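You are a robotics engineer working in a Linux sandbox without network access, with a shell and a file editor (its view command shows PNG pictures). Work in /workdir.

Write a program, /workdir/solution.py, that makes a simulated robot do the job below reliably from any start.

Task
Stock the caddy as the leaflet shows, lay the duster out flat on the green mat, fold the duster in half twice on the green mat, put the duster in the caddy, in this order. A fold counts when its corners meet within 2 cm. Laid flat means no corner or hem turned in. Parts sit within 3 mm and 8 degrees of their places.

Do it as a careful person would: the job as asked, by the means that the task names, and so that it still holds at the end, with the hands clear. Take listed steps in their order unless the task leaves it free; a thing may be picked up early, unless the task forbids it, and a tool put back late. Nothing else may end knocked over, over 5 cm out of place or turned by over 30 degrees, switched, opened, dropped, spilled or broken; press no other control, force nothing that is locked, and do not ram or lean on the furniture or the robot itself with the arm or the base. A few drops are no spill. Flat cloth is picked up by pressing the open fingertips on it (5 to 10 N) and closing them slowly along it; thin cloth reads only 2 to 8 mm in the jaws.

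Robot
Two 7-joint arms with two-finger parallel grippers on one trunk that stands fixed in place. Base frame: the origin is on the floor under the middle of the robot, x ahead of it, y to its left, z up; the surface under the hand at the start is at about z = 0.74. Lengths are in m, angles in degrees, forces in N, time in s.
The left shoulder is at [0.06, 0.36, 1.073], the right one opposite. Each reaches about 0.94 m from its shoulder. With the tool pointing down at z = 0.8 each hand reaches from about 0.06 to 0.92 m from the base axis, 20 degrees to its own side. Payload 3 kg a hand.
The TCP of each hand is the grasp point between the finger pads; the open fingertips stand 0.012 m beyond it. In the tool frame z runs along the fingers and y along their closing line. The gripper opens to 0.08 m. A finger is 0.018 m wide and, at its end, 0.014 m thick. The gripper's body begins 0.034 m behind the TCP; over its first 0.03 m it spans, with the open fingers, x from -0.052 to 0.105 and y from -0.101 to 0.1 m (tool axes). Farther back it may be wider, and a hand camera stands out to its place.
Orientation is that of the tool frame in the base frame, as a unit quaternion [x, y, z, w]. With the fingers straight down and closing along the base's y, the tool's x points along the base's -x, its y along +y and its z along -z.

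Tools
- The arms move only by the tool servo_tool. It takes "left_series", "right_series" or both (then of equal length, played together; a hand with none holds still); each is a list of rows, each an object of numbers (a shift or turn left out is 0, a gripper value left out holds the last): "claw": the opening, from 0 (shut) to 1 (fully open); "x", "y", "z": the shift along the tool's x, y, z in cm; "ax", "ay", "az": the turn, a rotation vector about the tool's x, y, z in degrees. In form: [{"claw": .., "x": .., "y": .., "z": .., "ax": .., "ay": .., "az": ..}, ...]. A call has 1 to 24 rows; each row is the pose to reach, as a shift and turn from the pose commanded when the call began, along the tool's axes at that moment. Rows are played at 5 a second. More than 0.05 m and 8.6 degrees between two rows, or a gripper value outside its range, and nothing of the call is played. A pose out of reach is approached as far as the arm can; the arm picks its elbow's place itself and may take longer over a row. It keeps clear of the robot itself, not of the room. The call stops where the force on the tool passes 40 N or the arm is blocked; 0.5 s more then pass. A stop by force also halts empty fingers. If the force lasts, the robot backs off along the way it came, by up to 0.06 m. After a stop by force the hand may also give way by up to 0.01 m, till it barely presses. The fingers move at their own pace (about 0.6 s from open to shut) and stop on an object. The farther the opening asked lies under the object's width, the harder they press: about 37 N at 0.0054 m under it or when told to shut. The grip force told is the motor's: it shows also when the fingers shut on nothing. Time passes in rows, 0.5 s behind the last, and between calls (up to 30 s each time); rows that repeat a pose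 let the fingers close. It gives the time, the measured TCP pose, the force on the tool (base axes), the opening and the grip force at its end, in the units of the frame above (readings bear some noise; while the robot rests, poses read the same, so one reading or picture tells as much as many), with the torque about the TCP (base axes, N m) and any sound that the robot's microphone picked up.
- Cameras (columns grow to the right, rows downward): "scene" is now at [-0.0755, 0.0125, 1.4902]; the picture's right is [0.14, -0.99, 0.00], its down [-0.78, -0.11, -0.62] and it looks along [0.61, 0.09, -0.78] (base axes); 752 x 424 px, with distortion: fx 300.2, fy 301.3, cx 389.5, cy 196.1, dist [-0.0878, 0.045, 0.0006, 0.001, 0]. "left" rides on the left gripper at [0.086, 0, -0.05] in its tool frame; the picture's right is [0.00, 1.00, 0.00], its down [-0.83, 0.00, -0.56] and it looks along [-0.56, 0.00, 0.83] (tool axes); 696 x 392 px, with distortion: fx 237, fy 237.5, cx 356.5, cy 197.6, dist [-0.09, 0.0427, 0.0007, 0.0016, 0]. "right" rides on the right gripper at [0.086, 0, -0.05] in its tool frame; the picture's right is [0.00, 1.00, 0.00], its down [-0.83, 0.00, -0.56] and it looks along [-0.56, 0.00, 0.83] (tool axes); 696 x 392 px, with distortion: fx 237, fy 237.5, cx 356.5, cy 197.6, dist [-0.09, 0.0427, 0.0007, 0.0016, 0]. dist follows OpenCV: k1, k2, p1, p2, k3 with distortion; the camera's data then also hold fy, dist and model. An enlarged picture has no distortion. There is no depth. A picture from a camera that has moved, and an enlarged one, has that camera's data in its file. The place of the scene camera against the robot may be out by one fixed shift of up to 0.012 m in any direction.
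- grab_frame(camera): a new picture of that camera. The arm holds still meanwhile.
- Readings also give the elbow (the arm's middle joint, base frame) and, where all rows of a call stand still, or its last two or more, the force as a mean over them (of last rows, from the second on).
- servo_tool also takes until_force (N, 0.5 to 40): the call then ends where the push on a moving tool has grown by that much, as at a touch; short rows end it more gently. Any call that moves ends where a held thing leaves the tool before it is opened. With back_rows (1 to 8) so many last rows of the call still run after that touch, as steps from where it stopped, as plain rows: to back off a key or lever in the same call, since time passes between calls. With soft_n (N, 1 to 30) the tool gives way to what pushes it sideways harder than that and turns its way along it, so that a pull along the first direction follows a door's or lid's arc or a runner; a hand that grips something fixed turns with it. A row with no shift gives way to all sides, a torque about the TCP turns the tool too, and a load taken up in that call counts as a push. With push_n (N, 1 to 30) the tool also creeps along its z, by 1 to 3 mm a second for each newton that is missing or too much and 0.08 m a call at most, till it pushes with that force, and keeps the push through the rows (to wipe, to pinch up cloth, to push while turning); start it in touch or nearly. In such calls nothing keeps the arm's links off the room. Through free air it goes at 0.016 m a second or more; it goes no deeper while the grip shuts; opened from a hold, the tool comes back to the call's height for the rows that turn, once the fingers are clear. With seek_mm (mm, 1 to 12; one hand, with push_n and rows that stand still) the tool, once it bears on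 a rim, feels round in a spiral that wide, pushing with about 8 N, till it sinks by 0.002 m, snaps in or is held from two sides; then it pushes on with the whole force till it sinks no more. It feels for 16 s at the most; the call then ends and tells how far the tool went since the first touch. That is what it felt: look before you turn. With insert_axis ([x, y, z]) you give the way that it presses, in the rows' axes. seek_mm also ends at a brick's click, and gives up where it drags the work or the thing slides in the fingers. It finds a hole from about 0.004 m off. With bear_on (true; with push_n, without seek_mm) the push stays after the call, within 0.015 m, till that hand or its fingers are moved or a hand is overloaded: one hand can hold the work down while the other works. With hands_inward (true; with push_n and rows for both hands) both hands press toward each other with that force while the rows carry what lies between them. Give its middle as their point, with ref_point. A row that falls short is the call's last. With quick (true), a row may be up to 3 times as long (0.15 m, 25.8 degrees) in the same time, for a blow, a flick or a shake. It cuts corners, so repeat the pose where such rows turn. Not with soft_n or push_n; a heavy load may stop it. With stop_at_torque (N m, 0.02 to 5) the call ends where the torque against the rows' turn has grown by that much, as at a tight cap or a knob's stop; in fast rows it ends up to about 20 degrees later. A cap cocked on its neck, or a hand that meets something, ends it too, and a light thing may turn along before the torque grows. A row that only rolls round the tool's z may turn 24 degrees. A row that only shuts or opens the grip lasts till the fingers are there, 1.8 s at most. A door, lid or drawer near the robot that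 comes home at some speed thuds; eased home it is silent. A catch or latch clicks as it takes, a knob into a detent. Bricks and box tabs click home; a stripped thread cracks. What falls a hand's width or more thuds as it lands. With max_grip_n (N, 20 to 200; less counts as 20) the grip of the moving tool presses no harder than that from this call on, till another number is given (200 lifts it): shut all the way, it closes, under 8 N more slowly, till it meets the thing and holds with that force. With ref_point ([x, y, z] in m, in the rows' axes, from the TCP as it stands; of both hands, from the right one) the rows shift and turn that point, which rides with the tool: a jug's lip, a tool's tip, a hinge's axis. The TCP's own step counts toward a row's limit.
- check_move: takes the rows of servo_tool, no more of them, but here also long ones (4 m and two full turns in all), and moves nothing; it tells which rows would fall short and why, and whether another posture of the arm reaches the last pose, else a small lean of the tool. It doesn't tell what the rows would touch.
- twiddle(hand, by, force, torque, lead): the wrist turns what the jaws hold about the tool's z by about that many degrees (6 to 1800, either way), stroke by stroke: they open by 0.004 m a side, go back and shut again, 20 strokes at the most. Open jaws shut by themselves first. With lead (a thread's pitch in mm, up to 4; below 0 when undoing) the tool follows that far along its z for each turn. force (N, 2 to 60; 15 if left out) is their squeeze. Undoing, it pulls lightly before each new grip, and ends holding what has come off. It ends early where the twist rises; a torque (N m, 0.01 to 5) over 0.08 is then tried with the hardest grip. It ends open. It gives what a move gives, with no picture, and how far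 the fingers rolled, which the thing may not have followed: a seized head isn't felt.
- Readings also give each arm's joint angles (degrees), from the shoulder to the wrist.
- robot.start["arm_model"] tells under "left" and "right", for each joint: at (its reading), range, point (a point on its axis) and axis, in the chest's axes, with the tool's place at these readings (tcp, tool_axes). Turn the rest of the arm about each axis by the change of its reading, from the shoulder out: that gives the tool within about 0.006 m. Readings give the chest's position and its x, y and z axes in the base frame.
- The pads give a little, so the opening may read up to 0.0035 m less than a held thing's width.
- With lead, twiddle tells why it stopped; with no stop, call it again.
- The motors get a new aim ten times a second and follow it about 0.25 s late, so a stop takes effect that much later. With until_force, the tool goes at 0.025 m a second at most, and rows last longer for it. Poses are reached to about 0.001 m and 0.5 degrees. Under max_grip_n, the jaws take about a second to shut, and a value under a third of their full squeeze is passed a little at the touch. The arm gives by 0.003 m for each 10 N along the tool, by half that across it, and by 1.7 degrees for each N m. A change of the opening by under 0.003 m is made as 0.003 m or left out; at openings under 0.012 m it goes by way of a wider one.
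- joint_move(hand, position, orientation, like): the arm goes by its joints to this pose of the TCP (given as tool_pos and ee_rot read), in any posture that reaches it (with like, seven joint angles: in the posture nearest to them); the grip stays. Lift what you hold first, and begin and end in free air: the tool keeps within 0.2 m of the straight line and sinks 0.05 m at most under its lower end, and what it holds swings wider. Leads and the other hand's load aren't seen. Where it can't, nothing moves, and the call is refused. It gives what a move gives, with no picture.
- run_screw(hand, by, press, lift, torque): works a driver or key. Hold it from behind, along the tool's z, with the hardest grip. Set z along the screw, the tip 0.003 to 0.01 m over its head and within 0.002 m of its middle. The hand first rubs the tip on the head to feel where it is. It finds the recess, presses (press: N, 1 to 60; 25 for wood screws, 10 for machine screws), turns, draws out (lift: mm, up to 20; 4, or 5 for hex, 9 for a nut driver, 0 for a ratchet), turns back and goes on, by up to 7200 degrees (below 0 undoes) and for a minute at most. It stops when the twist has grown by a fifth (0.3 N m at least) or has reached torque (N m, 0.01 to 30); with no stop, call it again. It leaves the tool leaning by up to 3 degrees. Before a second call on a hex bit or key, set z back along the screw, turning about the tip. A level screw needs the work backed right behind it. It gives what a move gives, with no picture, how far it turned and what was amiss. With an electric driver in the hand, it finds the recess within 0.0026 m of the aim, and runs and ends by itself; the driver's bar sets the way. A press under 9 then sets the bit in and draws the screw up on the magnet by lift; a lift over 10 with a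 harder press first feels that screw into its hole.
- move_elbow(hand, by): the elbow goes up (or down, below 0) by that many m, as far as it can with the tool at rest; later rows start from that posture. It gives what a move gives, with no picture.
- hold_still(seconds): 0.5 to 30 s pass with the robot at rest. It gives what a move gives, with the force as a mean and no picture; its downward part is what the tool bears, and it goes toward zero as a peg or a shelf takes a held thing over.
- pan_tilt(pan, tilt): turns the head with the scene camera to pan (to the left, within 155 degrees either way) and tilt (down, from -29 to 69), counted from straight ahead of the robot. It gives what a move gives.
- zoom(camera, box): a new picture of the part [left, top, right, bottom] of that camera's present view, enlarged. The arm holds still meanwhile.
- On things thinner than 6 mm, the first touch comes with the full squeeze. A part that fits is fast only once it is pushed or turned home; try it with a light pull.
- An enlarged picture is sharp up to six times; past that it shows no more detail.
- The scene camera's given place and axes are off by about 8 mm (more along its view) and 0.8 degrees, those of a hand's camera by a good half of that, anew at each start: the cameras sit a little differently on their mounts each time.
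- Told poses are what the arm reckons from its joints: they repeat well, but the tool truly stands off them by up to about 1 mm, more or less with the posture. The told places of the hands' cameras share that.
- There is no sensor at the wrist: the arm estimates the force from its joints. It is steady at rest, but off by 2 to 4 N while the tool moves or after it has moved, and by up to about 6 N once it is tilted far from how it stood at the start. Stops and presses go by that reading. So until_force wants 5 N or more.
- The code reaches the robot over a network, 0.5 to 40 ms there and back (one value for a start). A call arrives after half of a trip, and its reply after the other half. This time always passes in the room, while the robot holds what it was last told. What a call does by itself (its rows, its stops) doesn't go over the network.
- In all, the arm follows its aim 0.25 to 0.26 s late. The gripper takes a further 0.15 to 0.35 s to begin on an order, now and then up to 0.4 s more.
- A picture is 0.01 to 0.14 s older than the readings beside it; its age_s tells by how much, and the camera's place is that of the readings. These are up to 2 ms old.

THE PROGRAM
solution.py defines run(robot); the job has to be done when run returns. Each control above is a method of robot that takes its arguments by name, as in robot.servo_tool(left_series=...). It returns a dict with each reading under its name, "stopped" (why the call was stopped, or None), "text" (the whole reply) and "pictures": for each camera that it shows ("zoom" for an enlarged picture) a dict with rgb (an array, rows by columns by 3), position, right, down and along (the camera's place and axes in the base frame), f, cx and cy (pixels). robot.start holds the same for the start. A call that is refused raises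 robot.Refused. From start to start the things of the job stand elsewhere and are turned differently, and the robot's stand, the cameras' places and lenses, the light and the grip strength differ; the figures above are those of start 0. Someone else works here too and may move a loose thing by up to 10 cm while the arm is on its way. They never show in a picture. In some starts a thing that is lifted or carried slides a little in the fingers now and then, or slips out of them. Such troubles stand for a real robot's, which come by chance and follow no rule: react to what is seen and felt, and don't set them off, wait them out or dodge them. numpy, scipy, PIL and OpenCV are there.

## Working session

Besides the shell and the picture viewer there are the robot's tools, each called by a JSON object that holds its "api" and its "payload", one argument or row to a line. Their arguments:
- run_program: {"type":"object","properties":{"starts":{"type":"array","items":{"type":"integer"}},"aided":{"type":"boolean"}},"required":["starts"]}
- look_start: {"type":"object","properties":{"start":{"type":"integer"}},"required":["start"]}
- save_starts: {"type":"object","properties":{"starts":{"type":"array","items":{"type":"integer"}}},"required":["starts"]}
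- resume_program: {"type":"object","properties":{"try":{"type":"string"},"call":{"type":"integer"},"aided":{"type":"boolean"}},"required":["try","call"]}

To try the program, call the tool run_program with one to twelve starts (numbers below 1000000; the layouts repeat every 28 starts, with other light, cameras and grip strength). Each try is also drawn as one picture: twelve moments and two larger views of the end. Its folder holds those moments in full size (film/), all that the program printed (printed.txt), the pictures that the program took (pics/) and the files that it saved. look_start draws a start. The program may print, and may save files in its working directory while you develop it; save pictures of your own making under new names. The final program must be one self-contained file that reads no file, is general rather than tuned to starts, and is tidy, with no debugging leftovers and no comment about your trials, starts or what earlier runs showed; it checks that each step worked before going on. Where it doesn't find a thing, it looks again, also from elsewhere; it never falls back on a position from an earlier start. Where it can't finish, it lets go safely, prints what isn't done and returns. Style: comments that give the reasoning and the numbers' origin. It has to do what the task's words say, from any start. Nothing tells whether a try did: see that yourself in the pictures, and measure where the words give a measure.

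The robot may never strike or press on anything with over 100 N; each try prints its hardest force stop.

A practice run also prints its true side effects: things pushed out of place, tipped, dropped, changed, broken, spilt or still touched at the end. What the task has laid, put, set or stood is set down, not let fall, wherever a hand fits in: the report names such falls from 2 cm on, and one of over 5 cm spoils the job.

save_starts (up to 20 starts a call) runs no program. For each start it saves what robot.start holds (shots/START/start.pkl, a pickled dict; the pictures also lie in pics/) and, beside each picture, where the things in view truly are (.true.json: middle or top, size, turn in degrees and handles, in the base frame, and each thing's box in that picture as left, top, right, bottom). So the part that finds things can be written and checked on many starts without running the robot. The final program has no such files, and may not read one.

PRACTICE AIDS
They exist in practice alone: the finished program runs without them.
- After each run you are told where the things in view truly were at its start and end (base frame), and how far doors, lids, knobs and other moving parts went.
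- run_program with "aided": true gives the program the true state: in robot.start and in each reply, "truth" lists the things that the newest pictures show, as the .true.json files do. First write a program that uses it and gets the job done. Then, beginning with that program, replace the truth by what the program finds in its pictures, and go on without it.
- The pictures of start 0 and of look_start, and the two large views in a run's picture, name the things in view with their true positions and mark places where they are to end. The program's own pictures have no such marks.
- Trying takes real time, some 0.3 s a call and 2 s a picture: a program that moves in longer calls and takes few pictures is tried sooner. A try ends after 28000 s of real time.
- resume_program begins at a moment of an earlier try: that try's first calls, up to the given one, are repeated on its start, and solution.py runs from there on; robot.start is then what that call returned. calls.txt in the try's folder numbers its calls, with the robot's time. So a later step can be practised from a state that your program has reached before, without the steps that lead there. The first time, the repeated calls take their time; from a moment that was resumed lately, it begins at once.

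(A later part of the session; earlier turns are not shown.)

```bash
cd /workdir && cat src/30_arm.py src/40_table.py
```

```text
# -------------------------------------------------------------------------------------- arms

def hand_points(opening):
    """Points on the outside of the gripper in the tool frame, close enough to meet a thin tube.

    The body is 0.064 thick; only its plug and the camera stand out to the told limits."""
    body = itertools.product(np.linspace(-0.032, 0.032, 6), np.linspace(-0.101, 0.101, 17), [-0.034])
    shoulders = itertools.product([-0.032, 0.032], np.linspace(-0.101, 0.101, 5), [-0.1])
    plug = itertools.product([-0.052], [-0.03, 0.0, 0.03], [-0.045, -0.1])
    camera = itertools.product([0.05, 0.065, 0.08, 0.093, 0.105], [-0.024, -0.008, 0.008, 0.024], [-0.034])
    profile = [(0, TIP), (0.007, TIP), (0.014, TIP), (0.014, -0.004), (0.021, -0.015), (0.028, -0.025)]
    fingers = [(x, s * (opening / 2 + y), z) for x in (-0.009, 0, 0.009) for s in (-1, 1) for y, z in profile]
    return np.array([*body, *shoulders, *plug, *camera, (0.112, 0, -0.07), *fingers])


class Arm:
    """Kinematics of one arm from robot.start["arm_model"], for many postures at once."""

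    # Balls that fill the hand and the wrist: x, y, z in the tool frame, and the radius.
    HAND_BALLS = np.array([[0, 0, -0.012, 0.026], [0.086, 0, -0.055, 0.028], [-0.035, 0, -0.075, 0.02]]
                          + [[0, y, -0.066, 0.036] for y in (-0.07, -0.035, 0, 0.035, 0.07)]
                          + [[0, 0, -0.13, 0.05], [0, 0, -0.185, 0.055], [0, 0, -0.24, 0.055]])
    RADII = np.r_[HAND_BALLS[:, 3], 0.075, 0.07, 0.065, 0.065, 0.08, 0.07, 0.07, 0.08]

    def __init__(self, model, origin, axes):
        self.zero = np.radians(model["at"])
        self.low, self.high = np.radians(model["range"]).T
        self.points = np.array(model["point"]) @ axes.T + origin
        self.axes = np.array([unit(axes @ a) for a in model["axis"]])
        self.tcp = axes @ model["tcp"] + origin
        self.tool = Rotation.from_matrix(axes @ np.transpose(model["tool_axes"])).as_matrix()
        self.shoulder = self.points[0]

    def forward(self, q):
        """TCP, tool axes, and the point and axis of each joint."""
        turn, shift = np.tile(np.eye(3), (len(q), 1, 1)), np.zeros((len(q), 3))
        points, axes = np.zeros((2, len(q), 7, 3))
        for i in range(7):
            points[:, i], axes[:, i] = turn @ self.points[i] + shift, turn @ self.axes[i]
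            cross, by = np.cross(np.eye(3), self.axes[i]), (q[:, i] - self.zero[i])[:, None, None]
            turn = turn @ (np.eye(3) + np.sin(by) * cross + (1 - np.cos(by)) * (cross @ cross))
            shift = points[:, i] - turn @ self.points[i]
        return turn @ self.tcp + shift, turn @ self.tool, points, axes

    def guess(self, p, R):
        """The elbow-up posture, swung towards p and rolled towards R."""
        q = np.tile(np.radians([0.0, 15, 0, 125, 0, 40, 0]), (len(p), 1))
        tcp, tool, _, axes = (a[0] for a in self.forward(q[:1]))
        out = p - self.shoulder
        swing = wrap(np.degrees(np.arctan2(out[:, 1], out[:, 0])) - heading(tcp - self.shoulder))
        roll = np.degrees(np.arctan2(R[:, 1, 1], R[:, 0, 1])) - heading(tool[:, 1]) - swing
        middle = np.degrees(self.low[6] + self.high[6]) / 2
        q[:, 0] = np.radians(swing * np.sign(axes[0, 2]))
        q[:, 6] = np.radians(middle + wrap(roll * np.sign(axes[6, 2]) - middle))
        return q

    def solve(self, p, R, q, steps=12):
        """Postures near q that bring the tool to p and R, and by how much they miss.

        Damped least squares; the spare freedom keeps the elbow upright, as the robot does."""
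        for _ in range(steps):
            q = np.clip(q, self.low, self.high)
            tcp, tool, points, axes = self.forward(q)
            miss = np.c_[p - tcp, 0.3 * Rotation.from_matrix(R @ tool.transpose(0, 2, 1)).as_rotvec()]
            J = np.concatenate([np.cross(axes, tcp[:, None] - points), 0.3 * axes], 2).transpose(0, 2, 1)
            wish = -0.3 * q * [0, 0, 1, 0, 0, 0, 0]
            step = np.linalg.solve(J @ J.transpose(0, 2, 1) + 3e-4 * np.eye(6), miss[..., None] - J @ wish[..., None])
            step = (J.transpose(0, 2, 1) @ step)[..., 0] + wish
            q = q + step / np.maximum(1, np.abs(step).max(1) / 0.4)[:, None]
        return np.clip(q, self.low, self.high), np.linalg.norm(miss, axis=1)

    def strain(self, q):
        """0 in the free range; 1 for each joint at its limit or for an elbow all but straight."""
        low = np.where(np.arange(7) == 3, np.radians(30), self.low)
        room = np.degrees(np.minimum(q - low, self.high - q)) / [15, 15, 15, 9, 15, 15, 20]
        return (np.maximum(0, 1 - room) ** 2).sum(-1)

    def balls(self, q):
        """Centres of the balls that fill the arm, from the fingers up to the shoulder."""
        tcp, tool, points, _ = self.forward(q)
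        shoulder, upper, elbow, wrist = points[:, 0], points[:, 2], points[:, 3], points[:, 5]
        links = [wrist + (elbow - wrist) * f for f in (0, 0.25, 0.5, 0.75, 1)]
        links += [shoulder + (upper - shoulder) * f for f in (0.8, 0.4, 0)]
        return np.concatenate([tcp[:, None] + self.HAND_BALLS[:, :3] @ tool.transpose(0, 2, 1), np.stack(links, 1)], 1)


def arms_apart(balls, others):
    """The gap between two arms for each pair of postures."""
    gaps = np.linalg.norm(balls[:, :, None] - others[:, None], axis=-1) - Arm.RADII[:, None] - Arm.RADII
    return gaps.min((1, 2))


def other(hand):
    return HANDS[hand == "left"]


class Rig:
    """The robot as seen from the table: readings, pictures, planning and moves."""

    def __init__(self, robot):
        self.robot, self.last = robot, robot.start
        self.mounts = {hand: np.zeros(6) for hand in HANDS}   # each camera's shift and turn off its told place
        self.greys = {camera: np.full(3, 140.0) for camera in HANDS + ("scene",)}
        self.loads = {hand: np.zeros((0, 3)) for hand in HANDS}   # points of what a hand holds, in its frame
        self.solids = {}
        self.set_frame(np.array([0, 0, TABLE_HEIGHT]), np.eye(3))

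    def set_frame(self, origin, axes):
        self.origin, self.axes = origin, axes
        start = self.robot.start
        chest = axes.T @ (start["chest position"] - origin), axes.T @ np.transpose(start["chest axes"])
        self.arms = {hand: Arm(start["arm_model"][hand], *chest) for hand in HANDS}

    def shift_frame(self, shift, turn):
        self.set_frame(self.origin + self.axes @ shift, self.axes @ spin(turn))

    def call(self, name, **arguments):
        reply = getattr(self.robot, name)(**arguments)
        if "left_tool_pos" in reply:
            self.last = reply
        return reply

    # Readings and pictures.

    def pose(self, hand):
        return (self.axes.T @ (self.last[hand + "_tool_pos"] - self.origin),
                self.axes.T @ Rotation.from_quat(self.last[hand + "_ee_rot"]).as_matrix())

    def joints(self, hand):
        return np.radians(self.last[hand + "_joint angles"])[None]

    def opening(self, hand):
        return self.last[hand + "_width"]

    def force(self, hand):
        return self.axes.T @ self.last[hand + "_ft_force"]

    def view(self, camera, picture):
        position = self.axes.T @ (picture["position"] - self.origin)
        axes = self.axes.T @ np.stack([picture[k] for k in ("right", "down", "along")], 1)
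        if camera in HANDS:
            mount = self.mounts[camera]
            position, axes = position + axes @ mount[:3], axes @ Rotation.from_rotvec(mount[3:]).as_matrix()
        return View(camera, picture, position, axes, self.greys[camera], self.opening(camera) if camera in HANDS else 0)

    def look(self, camera):
        return self.view(camera, self.call("grab_frame", camera=camera)["pictures"][camera])

    def zoom(self, view, points):
        """An enlargement of the part of `view` that holds these points."""
        uv = view.pixels(np.reshape(points, (-1, 3)))[0]
        size = np.array(view.rgb.shape[1::-1])
        low = np.clip(uv.min(0), 0, size - 20)
        box = np.r_[low, np.clip(uv.max(0), low + 20, size)]
        return self.view(view.camera, self.call("zoom", camera=view.camera, box=box.tolist())["pictures"]["zoom"])

    # Planning.

    def clearance(self, hand, q, opening, ignore=()):
        """For each posture, the smallest gap between this arm and the things in the room."""
        arm = self.arms[hand]
        tcp, tool = arm.forward(q)[:2]
        points = tcp[:, None] + np.r_[hand_points(opening), self.loads[hand]] @ tool.transpose(0, 2, 1)
        balls = arm.balls(q)[:, 8:-3]
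        gap = np.full(len(q), 0.1)
        for name, solid in self.solids.items():
            if name not in ignore:
                gap = np.minimum(gap, (solid.distance(balls) - arm.RADII[8:-3]).min(1))
                near = solid.distance(tcp) < 0.2
                gap[near] = np.minimum(gap[near], solid.distance(points[near]).min(1))
        return gap

    def weigh(self, hand, paths, opening=FULL_OPENING, ignore=(), start=None):
        """Cost and postures of each path (a list of poses); a cost over 10 rules a path out.

        The cost rises as joints near their limits and as gaps shrink below 25 mm."""
        arm = self.arms[hand]
        P, R = (np.array([[pose[i] for pose in path] for path in paths]) for i in (0, 1))
        q = arm.guess(P[:, 0], R[:, 0]) if start is None else np.repeat(start, len(P), 0)
        postures, cost = [], np.zeros(len(P))
        for k in range(P.shape[1]):
            q, miss = arm.solve(P[:, k], R[:, k], q, 12 if k else 25)
            tight = np.maximum(0, 1 - self.clearance(hand, q, opening, ignore) / 0.025)
            cost = np.maximum(cost, 8 * arm.strain(q) + 3000 * np.maximum(0, miss - 0.001) + 10 * tight ** 2)
            postures.append(q)
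        return cost, np.stack(postures, 1)

    def effort(self, hand, q):
        """A small cost for how far the joints have to go to these postures."""
        return 0.2 * np.abs(q - self.joints(hand)).max(-1)

    # Moves.

    def play(self, tracks, **options):
        """Send rows of (position, axes, opening or None) for one hand or both; None unless stopped."""
        for first in range(0, max(map(len, tracks.values())), ROWS):
            series = {}
            for hand, track in tracks.items():
                p0, R0 = self.pose(hand)
                series[hand + "_series"] = rows = []
                for p, R, opening in track[first:first + ROWS]:
                    step = np.r_[100 * R0.T @ (p - p0), Rotation.from_matrix(R0.T @ R).as_rotvec(degrees=True)]
                    rows.append(dict(zip(("x", "y", "z", "ax", "ay", "az"), step.tolist())))
                    if opening is not None:
                        rows[-1]["claw"] = float(np.clip(opening / FULL_OPENING, 0, 1))
            stopped = self.call("servo_tool", **series, **options)["stopped"]
            if stopped:
                return stopped
        return None

    def glide(self, paths, speed=0.2, opening=None, ease=2, rest=0, **options):
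        """Go through the poses of each hand's path in step, gathering speed over `ease` rows."""
        paths = {hand: [self.pose(hand)] + list(path) for hand, path in paths.items()}
        spans = np.max([[max(length(b[0] - a[0]) / min(speed / 5, ROW_SHIFT), angle_between(a[1], b[1]) / ROW_TURN, 1e-3)
                         for a, b in zip(path, path[1:])] for path in paths.values()], 0)
        marks = np.r_[0, np.cumsum(spans)]
        count = math.ceil(marks[-1]) + 2 * (ease - 1)
        pace = np.minimum(ease, np.minimum(np.arange(1, count + 1), np.arange(count, 0, -1)))
        times = np.minimum(np.cumsum(pace) / pace.sum(), 1) * marks[-1]
        times = np.r_[times, [marks[-1]] * rest]
        tracks = {}
        for hand, path in paths.items():
            positions = np.stack([np.interp(times, marks, [p[i] for p, _ in path]) for i in range(3)], 1)
            axes = Slerp(marks, Rotation.from_matrix([R for _, R in path]))(times).as_matrix()
            tracks[hand] = [(p, R, opening) for p, R in zip(positions, axes)]
        return self.play(tracks, **options)

    def route(self, hand, goal, posture, floor=0.0, opening=FULL_OPENING):
        """Poses that lead to the goal over everything in the way, and their smallest gap.

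        The hand rises, crosses as the joints would (which keeps the wrist's roll in range and the
        hand off its own shoulder) and comes down. The lowest crossing with room to spare is taken."""
        arm, (p, R), best = self.arms[hand], self.pose(hand), None
        others = self.arms[other(hand)].balls(self.joints(other(hand)))
        for height in floor + np.array([0, 0.03, 0.06, 0.1, 0.14, 0.19, 0.24, 0.3, 0.36]):
            ends = np.array([at(p, max(p[2], height)), at(goal[0], max(goal[0][2], height))])
            q = arm.solve(ends, np.array([R, goal[1]]), np.r_[self.joints(hand), posture[None]])[0]
            share = np.linspace(0, 1, 13)[:, None]
            q = q[0] + (q[1] - q[0]) * share
            tcp, tool = arm.forward(q)[:2]
            tcp[:, 2] = ends[0, 2] + (ends[1, 2] - ends[0, 2]) * share[:, 0]
            q, miss = arm.solve(tcp, tool, q, 6)
            gaps = np.minimum(self.clearance(hand, q, opening), arms_apart(arm.balls(q), others))
            gap = (gaps - 3 * miss).min()
            if best is None or gap > best[1] + 0.003:
                best = list(zip(tcp, tool)) + [goal], gap
            if gap > 0.025:
                break
        return best

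    def travel(self, hand, goal, posture=None, floor=0.0, opening=None, speed=0.22):
        """Bring the tool to the goal through free air; the other arm makes way if it has to."""
        if posture is None:
            posture = self.weigh(hand, [[goal]])[1][0, 0]
        for _ in range(3):
            span = max(self.opening(hand), opening or 0)
            path, gap = self.route(hand, goal, posture, floor, span)
            if gap < 0.015 and not self.parked(other(hand)) and not len(self.loads[other(hand)]):
                self.park(other(hand))
                path = self.route(hand, goal, posture, floor, span)[0]
            if "left the tool" in (self.glide({hand: path}, speed, opening) or ""):
                return False
            if self.reached(hand, goal):
                return True
        return False

    def reached(self, hand, goal, within=0.005):
        p, R = self.pose(hand)
        return length(p - goal[0]) < within and angle_between(R, goal[1]) < 3

    def parking(self, hand):
        """A pose out to the arm's own side, higher than the leaflets, the tallest things about."""
        swing = heading(self.axes[0]) + (65 if hand == "left" else -65)
        return at(self.arms[hand].shoulder[:2] + 0.4 * way(swing), 0.36), downward(swing + 180)

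    def parked(self, hand):
        return length(self.pose(hand)[0] - self.parking(hand)[0]) < 0.03

    def park(self, hand):
        if not self.parked(hand):
            goal = self.parking(hand)
            posture = self.weigh(hand, [[goal]])[1][0, 0]
            self.glide({hand: self.route(hand, goal, posture, opening=self.opening(hand))[0]}, 0.22)

    def set_opening(self, hands, opening, rows=4):
        """The fingers begin up to 0.75 s late, so the pose is repeated till they are there."""
        rows = [{"claw": float(opening / FULL_OPENING)}] * rows
        return self.call("servo_tool", **{hand + "_series": rows for hand in hands})["stopped"]


def vantage(target, distance, side, lean):
    """The tool's pose from which its camera has the target in the middle of its free field.

    That field runs from the picture's top (-6 degrees off the tool's z) to the fingers (50)."""
    R = downward(side, lean)
    sight = R @ [-math.sin(math.radians(22)), 0, math.cos(math.radians(22))]
    return np.asarray(target) - distance * sight - R @ CAMERA, R


def look_from(rig, hands, target, distance, sides=range(0, 360, 15), leans=(22, 10, 0), opening=None):
    """Look at the target from the first of the leans that comes easily to one of these hands."""
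    options = []
    for hand in hands:
        poses = [vantage(target, distance, side, lean) for lean in leans for side in sides]
        cost, q = rig.weigh(hand, [[pose] for pose in poses])
        cost += rig.effort(hand, q[:, 0]) + 0.8 * np.repeat(np.arange(len(leans)), len(sides))
        i = np.argmin(cost)
        options.append((cost[i], hand, poses[i], q[i, 0]))
    _, hand, pose, posture = min(options, key=lambda option: option[0])
    rig.travel(hand, pose, posture, opening=opening)
    return rig.look(hand)


# --------------------------------------------------------------------------------- the table

def mat_in(view):
    """Middle and heading of the mat in a picture of the room, or None."""
    step = 0.004
    grid = level_grid([0.5, 0], [0.55, 0.9], MAT_TOP, step)
    rgb, seen = view.colours(grid)
    green = ndimage.binary_opening(seen & (greenness(rgb) > 0.1 * rgb.sum(-1)), iterations=2)
    for blob in itertools.islice(blobs(green), 3):
        corners = cv2.boxPoints(cv2.minAreaRect(grid[blob][:, :2].astype(np.float32))).astype(float)
        sides = corners[1] - corners[0], corners[2] - corners[1]
        if all(0.28 < length(side) < 0.38 for side in sides) and blob.sum() * step ** 2 > 0.06:
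            # Of the mat's four headings, the table's x is the one that points away from the robot.
            middle = corners.mean(0)
            return middle, heading(middle) + wrap(heading(sides[0]) - heading(middle), 90)
    return None


def find_table(rig):
    """Set the table's frame roughly, from the head's camera."""
    found = mat_in(rig.view("scene", rig.robot.start["pictures"]["scene"]))
    for pan in (0, 30, -30, 60, -60):
        if found:
            break
        for hand in HANDS:
            rig.park(hand)
        rig.call("pan_tilt", pan=pan, tilt=52)
        found = mat_in(rig.look("scene"))
    if not found:
        raise Unfinished("the green mat is nowhere to be seen")
    rig.shift_frame(at(found[0], 0), found[1])
    # Keep-out boxes. Behind the table stands the wall, and the benches to either side carry other
    # people's work (up to 0.15 high) and leaflets. Until the caddy's half of the table has been
    # looked at, it counts as full up to the height of the tallest part.
    rig.solids.update({"wall": block([0.47, 0.6], [-1.5, 1.5], 1.5),
                       "right bench": block([0.08, 0.47], [-1.5, -0.22], 0.16),
                       "right leaflet": block([0.29, 0.47], [-1.5, -0.2], 0.275),
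                       "left bench": block([-0.2, 0.47], [0.56, 1.5], 0.05),
                       "left leaflet": block([0.25, 0.47], [0.56, 1.5], 0.275),
                       "leaflet": block([0.19, 0.47], [0.04, 0.53], 0.275),
                       "unseen": block([-0.2, 0.47], [0.18, 0.56], 0.1)})


def mat_edges(view, reach):
    """Points of the mat's outline that show in the view, each with its side's outward normal."""
    normals = np.repeat([[1.0, 0, 0], [0, 1, 0], [-1, 0, 0], [0, -1, 0]], 20, 0)
    along = np.cross(UP, normals) * np.tile(np.linspace(-0.92, 0.92, 20), 4)[:, None]
    points = (normals + along) * at(MAT_HALF, 0) + MAT_TOP * UP
    offsets = edge_offsets(view, points, normals, reach, greenness, 20)
    found = np.isfinite(offsets)
    return (points + normals * offsets[:, None])[found], normals[found]


def fit_mount(views, mount, reach, move_mat):
    """The camera's shift and turn, and the mat's, that best line up the mat's edges in all views."""
    sights = []
    for view in views:
        points, normals = mat_edges(view, reach)
        sights.append((view, (points - view.position) @ view.axes, normals))
    # Expected errors: the camera's as told; the mat's as left by the head's camera.
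    spread = np.r_[[0.005] * 3, [0.01] * 3, [0.02, 0.02, 2.0] if move_mat else [3e-4, 3e-4, 0.05]]

    def misses(x):
        out = []
        for view, rays, normals in sights:
            origin = view.position + view.axes @ x[:3] - at(x[6:8], 0)
            rays = rays @ (view.axes @ Rotation.from_rotvec(x[3:6]).as_matrix()).T
            points = (origin + rays * ((MAT_TOP - origin[2]) / rays[:, 2:])) @ spin(x[8])
            out.append((points * normals).sum(1) - np.abs(normals[:, :2]) @ MAT_HALF)
        return np.concatenate(out)

    x = least_squares(lambda x: np.r_[soften(misses(x) / (reach / 6)), (x + np.r_[mount, 0, 0, 0]) / spread],
                      np.zeros(9), x_scale=spread).x
    return x, np.abs(misses(x))


def calibrate(rig, hand, move_mat):
    """Find how a hand's camera really sits, from views of the mat with the wrist rolled widely.

    The told place is out by some 5 mm, which is more than the play of the parts in their holes."""
    for far in (0.36, 0.32, 0.40):
        # Far views tell the camera's turn; near ones, of one corner from both sides, tell its shift.
        tours = [[vantage([0, -0.06, 0], far, side - roll, 0), vantage(corner, 0.18, side - roll, 0), vantage([0, 0, 0], far, side, 15),
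                  vantage(corner, 0.18, side + roll, 0), vantage([0, 0.12, 0], far, side + roll, 0)]
                 for side in range(0, 360, 20) for roll in (-75, 75) for corner in ([-0.13, -0.14, 0], [0.13, 0.14, 0], [-0.13, 0.14, 0])]
        cost, q = rig.weigh(hand, tours)
        best = np.argmin(cost + rig.effort(hand, q[:, 0]))
        views = []
        for pose, posture in zip(tours[best], q[best]):
            rig.travel(hand, pose, posture, opening=FULL_OPENING)
            views.append(rig.look(hand))
        for reach in (0.04, 0.015, 0.006, 0.005):
            x, misses = fit_mount(views, rig.mounts[hand], reach, move_mat)
            rig.mounts[hand] = rig.mounts[hand] + x[:6]
            if move_mat:
                rig.shift_frame(at(x[6:8], 0), x[8])
            views = [rig.view(hand, view.picture) for view in views]
        if len(misses) > 110 and np.median(misses) < 0.001:
            # The table is lighter than the mat by these factors, whatever the camera's colour cast.
            rgb, seen = views[2].colours(level_grid([0, 0], MAT_HALF, MAT_TOP, 0.01))
            rig.greys[hand] = np.median(rgb[seen & (greenness(rgb) > 20)], 0) * [1.75, 1.27, 1.56]
            return [rig.view(hand, view.picture) for view in views]
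    raise Unfinished("the %s camera can't be lined up with the mat" % hand)
```

```bash
cd /workdir && cat src/45_caddy.py src/50_parts.py
```

```text
# ------------------------------------------------------------------------ caddy and leaflet

class Caddy:
    """Where the caddy stands. Its own x runs from the tray to the row of holes."""

    TRAY_MIDDLE, TRAY_HALF = np.array([-0.025, 0.0]), np.array([0.097, 0.099])

    def __init__(self, middle, turn):
        self.middle, self.turn = np.array(middle, float), turn

    def place(self, local, z):
        local = np.asarray(local)
        xy = self.middle + local @ spin(self.turn)[:2, :2].T
        return np.concatenate([xy, np.full(local.shape[:-1] + (1,), z)], -1)

    def hole(self, part):
        return self.place([HOLE_ROW, part.hole], RIM)

    def solids(self):
        """The rack with the holes, and the tray's three other walls."""
        pieces = {"rack": ([HOLE_ROW, 0], [0.028, CADDY_HALF[1]]), "near wall": ([0.003 - CADDY_HALF[0], 0], [0.003, CADDY_HALF[1]]),
                  "left wall": ([0, CADDY_HALF[1] - 0.003], [CADDY_HALF[0], 0.003]),
                  "right wall": ([0, 0.003 - CADDY_HALF[1]], [CADDY_HALF[0], 0.003])}
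        return {name: Solid(self.place(middle, RIM / 2), at(half, RIM / 2), spin(self.turn)) for name, (middle, half) in pieces.items()}

    def floor(self, points):
        """The height at which a thing would rest at each of these places."""
        xy = np.asarray(points)[..., :2]
        local = (xy - self.middle) @ spin(self.turn)[:2, :2]
        return np.select([(np.abs(local - self.TRAY_MIDDLE) < self.TRAY_HALF).all(-1), (np.abs(local) < CADDY_HALF).all(-1),
                          (np.abs(xy) < MAT_HALF).all(-1)], [FELT, RIM, MAT_TOP], 0.0)

    @classmethod
    def pattern(cls, local):
        """1 where the top of the caddy is wood, 0 in the tray, in the holes and around it."""
        wood = (np.abs(local) < CADDY_HALF).all(-1) & ~(np.abs(local - cls.TRAY_MIDDLE) < cls.TRAY_HALF).all(-1)
        for part in PARTS:
            wood &= np.linalg.norm(local - [HOLE_ROW, part.hole], axis=-1) > girth(part) + PLAY
        return wood.astype(np.float32)


def woodness(rgb):
    """High on the caddy's lit top; low in its holes, on felt, table and mat."""
    return np.clip(rgb[..., 0] - np.maximum(rgb[..., 2], 0.8 * rgb[..., 1]), 0, 45)


def caddy_in(views):
    """The caddy's rough place, by matching the pattern of its top; None if it isn't in view."""
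    step = 0.003
    grid = level_grid([0.03, 0.25], [0.33, 0.42], RIM, step)
    total, count = np.zeros((2,) + grid.shape[:2], np.float32)
    for view in views:
        rgb, seen = view.colours(grid)
        total += np.minimum(woodness(rgb) / 20, 1) * seen
        count += seen
    image = total / np.maximum(count, 1)
    local = level_grid([0, 0], 0.15, 0, step)[..., :2]
    best = 0.45, None
    for turn in np.arange(-40, 41, 2.0):
        pattern = Caddy.pattern(local @ spin(turn)[:2, :2])
        match = cv2.matchTemplate(image, pattern, cv2.TM_CCOEFF) / (pattern.var() * pattern.size)
        i, j = np.unravel_index(np.argmax(match), match.shape)
        if match[i, j] > best[0]:
            best = match[i, j], Caddy(grid[i + len(local) // 2, j + len(local) // 2, :2], turn)
    return best[1]


def refine_caddy(caddy, view, empty, hidden=None):
    """The caddy's exact place from the rims of its empty holes and the edges of the rack round
    them; None if these aren't where `caddy` has them. `hidden` tells which points are covered."""
    local, outward = [], []
    for part in empty:
        half = girth(part) + PLAY
        for angle in np.arange(0, 360, 15.0):
            out, edge = way(angle), way(angle) * half
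            if part.square:
                out = way(90 * round(angle / 90))
                edge = out * half + leftward(out) * wrap(angle, 90) / 60 * half
            local.append([HOLE_ROW, part.hole] + edge)
            outward.append(-out)
    for s in np.linspace(-1, 1, 15):
        local += [[CADDY_HALF[0], 0.095 * s], [0.072, 0.085 * s], [0.1 + 0.02 * s, -CADDY_HALF[1]]]
        outward += [[1, 0], [-1, 0], [0, -1]]
    local, outward = np.array(local), np.array(outward, float)
    for reach in (0.005, 0.003, 0.002):
        points, normals = caddy.place(local, RIM), np.c_[outward, np.zeros(len(local))] @ spin(caddy.turn).T
        offsets = edge_offsets(view, points, normals, reach, woodness, 10, run=0.0008)
        free = view.pixels(points)[1] & (True if hidden is None else ~hidden(points))
        found = np.isfinite(offsets) & free
        if found.sum() < max(20, 0.3 * free.sum()):
            return None
        arms = points[found, :2] - caddy.middle
        slopes = np.c_[normals[found, :2], np.radians(arms[:, 0] * normals[found, 1] - arms[:, 1] * normals[found, 0])]
        fit = least_squares(lambda x: np.r_[soften((slopes @ x - offsets[found]) / (reach / 6)), x / [0.005, 0.005, 1]],
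                            np.zeros(3), x_scale=[0.001, 0.001, 0.3])
        caddy = Caddy(caddy.middle + fit.x[:2], caddy.turn + fit.x[2])
    return caddy if np.median(np.abs(slopes @ fit.x - offsets[found])) < 0.0005 else None


def locate_caddy(rig, hand, views, empty):
    """Find the caddy in these views (or new ones), and measure it from close above its holes."""
    for target, distance in (([0.02, 0.33, 0], 0.38), ([0.02, 0.2, 0], 0.42), ([0.05, 0.36, 0], 0.42)):
        caddy = caddy_in(views) if views else None
        if caddy:
            view = look_from(rig, [hand], caddy.place([HOLE_ROW, 0], RIM), 0.24)
            caddy = refine_caddy(caddy, view, empty)
        if caddy:
            return caddy
        views = [look_from(rig, [hand], target, distance)]
    raise Unfinished("the caddy can't be found")


def leaflet_in(views):
    """The leaflet's board as a solid, from the line where its white foot meets the table.

    The board is 0.42 wide and 0.265 high, and leans back by 20 degrees. None if no such line shows."""
    def whiteness(points):
        total, count = np.zeros((2,) + points.shape[:-1])
        for view in views:
            rgb, seen = view.colours(points)
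            total += np.clip(rgb.min(-1) / view.grey.min() - 1, 0, 0.25) * seen
            count += seen
        return total / np.maximum(count, 1)

    slope = np.array([math.tan(math.radians(20)), 0, 1])
    x, turn, y = np.meshgrid(np.arange(0.15, 0.38, 0.002), np.arange(-12, 13.0), np.linspace(-0.16, 0.16, 25), indexing="ij")
    foot = np.stack([x - y * np.tan(np.radians(turn)), 0.29 + y, 0 * x], -1)
    step = (whiteness(foot + 0.006 * slope + [0.001, 0, 0]) - whiteness(foot - [0.004, 0, 0])).mean(-1)
    i, j = np.unravel_index(np.argmax(step), step.shape)
    if step[i, j] < 0.06:
        return None
    axes = spin(turn[i, j, 0]) @ spin(20, [0, 1, 0])
    return Solid([x[i, j, 0], 0.29, 0] + axes @ [0.03, 0, 0.142], [0.03, 0.24, 0.145], axes)


# ------------------------------------------------------------------------- seeing the parts

class Placed:
    """A part somewhere: the middle of its foot, its axes (the third runs from foot to top), and
    how deep it stands in a hole."""

    def __init__(self, part, foot, axes=np.eye(3), sunk=0.0):
        self.part, self.foot, self.axes, self.sunk = part, np.array(foot, float), axes, sunk
        self.score = 0.0

    def point(self, height):
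        return self.foot + height * self.axes[:, 2]

    def moved(self, old, new):
        """The part once the tool that holds it has gone from the old pose to the new."""
        turn = new[1] @ old[1].T
        return Placed(self.part, new[0] + turn @ (self.foot - old[0]), turn @ self.axes)

    def upright(self):
        return self.axes[2, 2] > 0.9

    def solids(self):
        """Body and cap, each drawn out over the shoulder between them."""
        ends = [0] + [low for low, *_ in self.part.sections[1:]] + [stature(self.part)]
        return {(self.part.name, i): Solid(self.point((low + high) / 2), [half, half, (high - low) / 2], self.axes, not self.part.square)
                for i, (low, high, (_, _, half, _)) in enumerate(zip(ends, ends[1:], self.part.sections))}

    def hull(self, margin=0.0):
        """Rings of points round the part."""
        return self.foot + np.array([at(way(angle) * (girth(self.part) + margin), z) for angle in range(0, 360, 45)
                                     for z in np.linspace(-margin, stature(self.part) + margin, 5)]) @ self.axes.T

    def covers(self, view, points, margin=0.003):
        """Which of the points show within the part's outline in this view."""
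        outline = cv2.convexHull(view.pixels(self.hull(margin))[0].astype(np.float32))
        return np.array([cv2.pointPolygonTest(outline, tuple(uv), False) >= 0 for uv in view.pixels(points)[0]])


def outline(part, eye, square):
    """The part's outline from `eye`, in its own frame: points, the ways out, and the colours inside."""
    normals = np.array([at(way(angle), 0) for angle in range(0, 360, 3)])
    points, outward, colours = [], [], []
    for low, high, half, colour in part.sections:
        ring = normals * half
        if square:
            # A superellipse is close to this square with its rounded edges.
            ring = ring / (np.abs(normals) ** 9).sum(1, keepdims=True) ** (1 / 9)
        tangents = np.roll(ring, -1, 0) - np.roll(ring, 1, 0)
        facing = (np.cross(tangents, UP) * (eye - ring))[:, :2].sum(1) > 0
        edges = [(ring[i] + z * UP, UP, normals[i]) for i in np.flatnonzero(facing != np.roll(facing, 1))
                 for z in np.linspace(low + 0.003, high - 0.003, max(3, round((high - low) / 0.005)))]
        for z, end in [(low, -1)] + [(high, 1)] * (high == stature(part)):
            # An end that faces the eye shows its far rim against the background, else its near rim.
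            rim = np.flatnonzero(facing != ((eye[2] - z) * end > 0))
            bevel = (0.0008 if square else 0.0003) * (z == 0 or end > 0)
            edges += [(ring[i] + z * UP - bevel * (normals[i] + end * UP), tangents[i], normals[i] + end * UP)
                      for i in rim if i % 4 == 0]
        for point, tangent, out in edges:
            across = unit(np.cross(tangent, point - eye))
            points.append(point)
            outward.append(across * np.sign(across @ out))
            colours.append(colour)
    return np.array(points), np.array(outward), colours


def difference(a, b):
    """How much two sets of shades differ. A change of hue counts double."""
    light = (b - a).mean(-1)
    return np.hypot(light, 2 * np.linalg.norm(b - a - light[..., None], axis=-1))


def contrast(a, b):
    """From 0 to 1; a half for shades that differ by a quarter."""
    return 1 - 0.25 / (difference(a, b) + 0.25)


def part_scores(part, view, feet, axis):
    """How well the part would fit the view with its foot at each of these places; NaN if unseen.

    Its colours have to show on its front and on its upper end, and have to end at its outline."""
    axis = np.broadcast_to(axis, feet.shape)
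    toward = view.position - feet
    toward = toward - (toward * axis).sum(-1, keepdims=True) * axis
    toward /= np.linalg.norm(toward, axis=1, keepdims=True) + 1e-9
    axes = np.stack([toward, np.cross(axis, toward), axis], 1)
    upright = axis[0, 2] > 0.9
    points, outward, colours = outline(part, np.array([0.17, 0, 0.3] if upright else [0.3, 0, 0.03]), False)
    terms, seen = [], []

    def sample(local, image):
        values, shown = view.colours(feet[:, None] + np.asarray(local) @ axes, image)
        seen.append(shown.all(1))
        return values

    for low, high, half, colour in part.sections:
        # Near the foot and towards their sides, the glossy parts take on the grey of the table.
        front = [at(half * way(angle), z) for angle in (-35, 0, 35) for z in np.linspace(max(low, 0.015), high, 6)[1:-1]]
        mine = np.flatnonzero([c == colour for c in colours])[::2]
        inside, outside = (sample(points[mine] + step * outward[mine], view.shades) for step in (-0.0025, 0.003))
        terms += [sample(front, view.likeness(colour)).mean(1), contrast(inside, outside).mean(1) / 0.75,
                  1 - 0.8 * sample(points[mine] + 0.003 * outward[mine], view.likeness(colour)).mean(1) * (colour != WHITE)]
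    if upright:
        # The upper end may catch the light or lie in the hand's shadow.
        top = [at(0.6 * half * way(angle), high) for angle in range(0, 360, 60)]
        terms.append(0.1 + 0.9 * np.max([sample(top, view.likeness(shade)) for shade in part.top], 0).mean(1))
    return np.where(np.all(seen, 0), np.prod(terms, 0) ** (2 / len(terms)), np.nan)


def agreed(scores):
    """One score from those of several views. A part may be half hidden in one, so the best counts
    double; a place that only one view shows counts less, since a picture of the part may be there."""
    count = np.isfinite(scores).sum(0)
    scores = np.nan_to_num(scores)
    return (scores.sum(0) + 0.5 * scores.max(0)) / (np.maximum(count, min(1.5, len(scores))) + 0.5)


def edges_of(placed, view):
    """The part's outline in this view: points from its foot and the ways out, in the table's axes."""
    points, outward, _ = outline(placed.part, (view.position - placed.foot) @ placed.axes, placed.part.square)
    points, outward = points @ placed.axes.T, outward @ placed.axes.T
    shown = view.pixels(placed.foot + points)[1] & (points @ placed.axes[:, 2] >= placed.sunk - 0.001)
    return points[shown], outward[shown]


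def shifted(placed, move):
    """The part after a shift and a turn (a rotation vector) about its foot."""
    return Placed(placed.part, placed.foot + move[:3], Rotation.from_rotvec(move[3:]).as_matrix() @ placed.axes, placed.sunk)


def fit_part(placed, views, freedoms, reaches=(0.003, 0.002, 0.0015, 0.001, 0.001)):
    """Draw the part's outline onto the nearest edges in the views.

    Each freedom is a move of the size that is to be expected. The score tells the share of the
    outline that has found an edge."""
    freedoms, gone = np.array(freedoms, float), np.zeros(len(freedoms))
    for reach in reaches:
        slopes, offsets, weights = [], [], []
        for view in views:
            points, outward = edges_of(placed, view)
            steps = np.linspace(-reach, reach, 41)
            blur = max(reach / 5, 1.2 * length(placed.foot - view.position) / view.focal[0])
            inside, outside = (view.colours(placed.foot + points[:, None] + outward[:, None] * (steps + side)[:, None], view.shades)[0]
                               for side in (-blur, blur))
            strength = difference(inside, outside)
            best = np.argmax(strength * (1 - 0.5 * (steps / reach) ** 2), 1)
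            slopes.append(np.c_[outward, np.cross(points, outward)] @ freedoms.T)
            offsets.append(steps[best])
            weights.append(np.clip(strength[np.arange(len(best)), best] / 0.15 - 0.3, 0, 1))
        slopes, offsets, weights = map(np.concatenate, (slopes, offsets, weights))
        if len(offsets) < 20:
            return shifted(placed, np.zeros(6))
        x = least_squares(lambda x: np.r_[0.5 * weights * soften((slopes @ x - offsets) / (reach / 4)), gone + x], 0 * gone).x
        placed, gone = shifted(placed, x @ freedoms), gone + x
    placed.score = np.mean(weights * (np.abs(slopes @ x - offsets) < 0.0005))
    return placed


def settle(placed, views):
    """The exact place of a part at rest, and for the square one its turn."""
    if placed.upright():
        freedoms = np.diag([0.005, 0.005, 0.0005, 0, 0, 0.3])[[0, 1, 2, 5] if placed.part.square else [0, 1, 2]]
        starts = [Placed(placed.part, placed.foot, spin(turn), placed.sunk) for turn in range(0, 90, 18 if placed.part.square else 90)]
        return max((fit_part(start, views, freedoms) for start in starts), key=lambda fitted: fitted.score)
    # A fallen part may rest with one end on something.
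    across = np.cross(UP, placed.axes[:, 2])
    freedoms = np.r_[np.diag([0.005, 0.005, 0.002, 0, 0, 0.15])[[0, 1, 2, 5]], [np.r_[0, 0, 0, 0.06 * across]]]
    return fit_part(placed, views, freedoms, (0.005, 0.004, 0.003, 0.002, 0.0015, 0.001, 0.001))


def lying(direction):
    """The axes of a part that lies with its top towards this heading."""
    return spin(direction) @ spin(90, [0, 1, 0])


def find_part(part, views, caddy, centre, half, others, fallen=False):
    """The best place for the part, upright or fallen, within `half` of the centre and off the others.

    The likeliest places by colour are each fitted to the edges. The score is the product of both
    measures: over 0.35 for the part itself, and under 0.25 for other things."""
    spots = level_grid(centre, half, 0, 0.003).reshape(-1, 3)
    spots[:, 2] = caddy.floor(spots)

    def showing(points, colours):
        likely = np.max([np.prod(view.colours(points, view.likeness(colour)), 0) for view in views for colour in colours], 0)
        return likely >= min(0.3, likely.max())

    if fallen:
        # Look for the section that stands out more from the table.
        low, high, _, colour = max(part.sections, key=lambda section: difference(np.log(section[3]), 0))
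        spots = spots + girth(part) * UP
        spots = spots[showing(spots + girth(part) * 0.7 * UP, [colour])]
        spots = spots[::1 + len(spots) // 2500]
        turns = np.array([lying(direction) for direction in range(0, 360, 12)])
        feet = (spots[:, None] - turns[:, :, 2] * (low + high) / 2).reshape(-1, 3)
        axes = np.tile(turns, (len(spots), 1, 1))
    else:
        holes = np.array([at(caddy.hole(host), FELT) for host in PARTS if girth(host) >= girth(part)])
        feet = np.r_[spots, holes[(np.abs(holes[:, :2] - centre[:2]) <= half).all(1)]]
        feet = feet[showing(feet + stature(part) * UP, part.top)]
        axes = np.tile(np.eye(3), (len(feet), 1, 1))
    scores = agreed(np.array([part_scores(part, view, feet, axes[:, :, 2]) for view in views]))
    for solid in (solid for placed in others for solid in placed.solids().values()):
        scores *= solid.distance(feet + axes[:, :, 2] * stature(part) / 2) > girth(part) / 2
    found = []
    while len(found) < 4 and (not found or scores.max() > 0.2):
        i = np.argmax(scores)
        placed = settle(Placed(part, feet[i], axes[i], 0 if fallen else caddy.floor(feet[i]) - feet[i, 2]), views)
        placed.score *= scores[i]
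        found.append(placed)
        scores[np.linalg.norm(feet - feet[i], axis=1) < 0.015] = 0
    return max(found, key=lambda placed: placed.score)


def find_in_hand(expected, view, R, doubt):
    """Where the part is between the fingers, if known to about `doubt`. The pads keep it in their
    plane, but it may have slid along them or swung round the closing line, the tool's y."""
    pivot = expected.point(expected.part.grip)
    swing, rock = (np.r_[np.cross(axis, expected.foot - pivot), axis] for axis in (R[:, 1], R[:, 0]))
    down, forward = np.r_[-expected.axes[:, 2], 0, 0, 0], np.r_[np.cross(R[:, 1], expected.axes[:, 2]), 0, 0, 0]
    small = [np.r_[doubt * R[:, 1], 0, 0, 0], doubt * forward, 0.005 * rock]
    best = fit_part(expected, [view], small + [0.0003 * down, 0.006 * swing], np.array([3, 2, 1.5, 1, 1]) * min(doubt / 2, 0.001))
    to_beat = best.score + 0.1
    if to_beat < 0.92:
        for slide, angle in itertools.product((0, 0.004, 0.008, 0.013, -0.004), (0, -5, 5, -11, 11, -18, 18)):
            turn = spin(angle, R[:, 1])
            start = Placed(expected.part, pivot + turn @ (expected.foot + slide * down[:3] - pivot), turn @ expected.axes)
            fitted = fit_part(start, [view], small + [0.003 * down, 0.06 * swing])
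            if fitted.score > to_beat:
                best, to_beat = fitted, fitted.score
    return best
```

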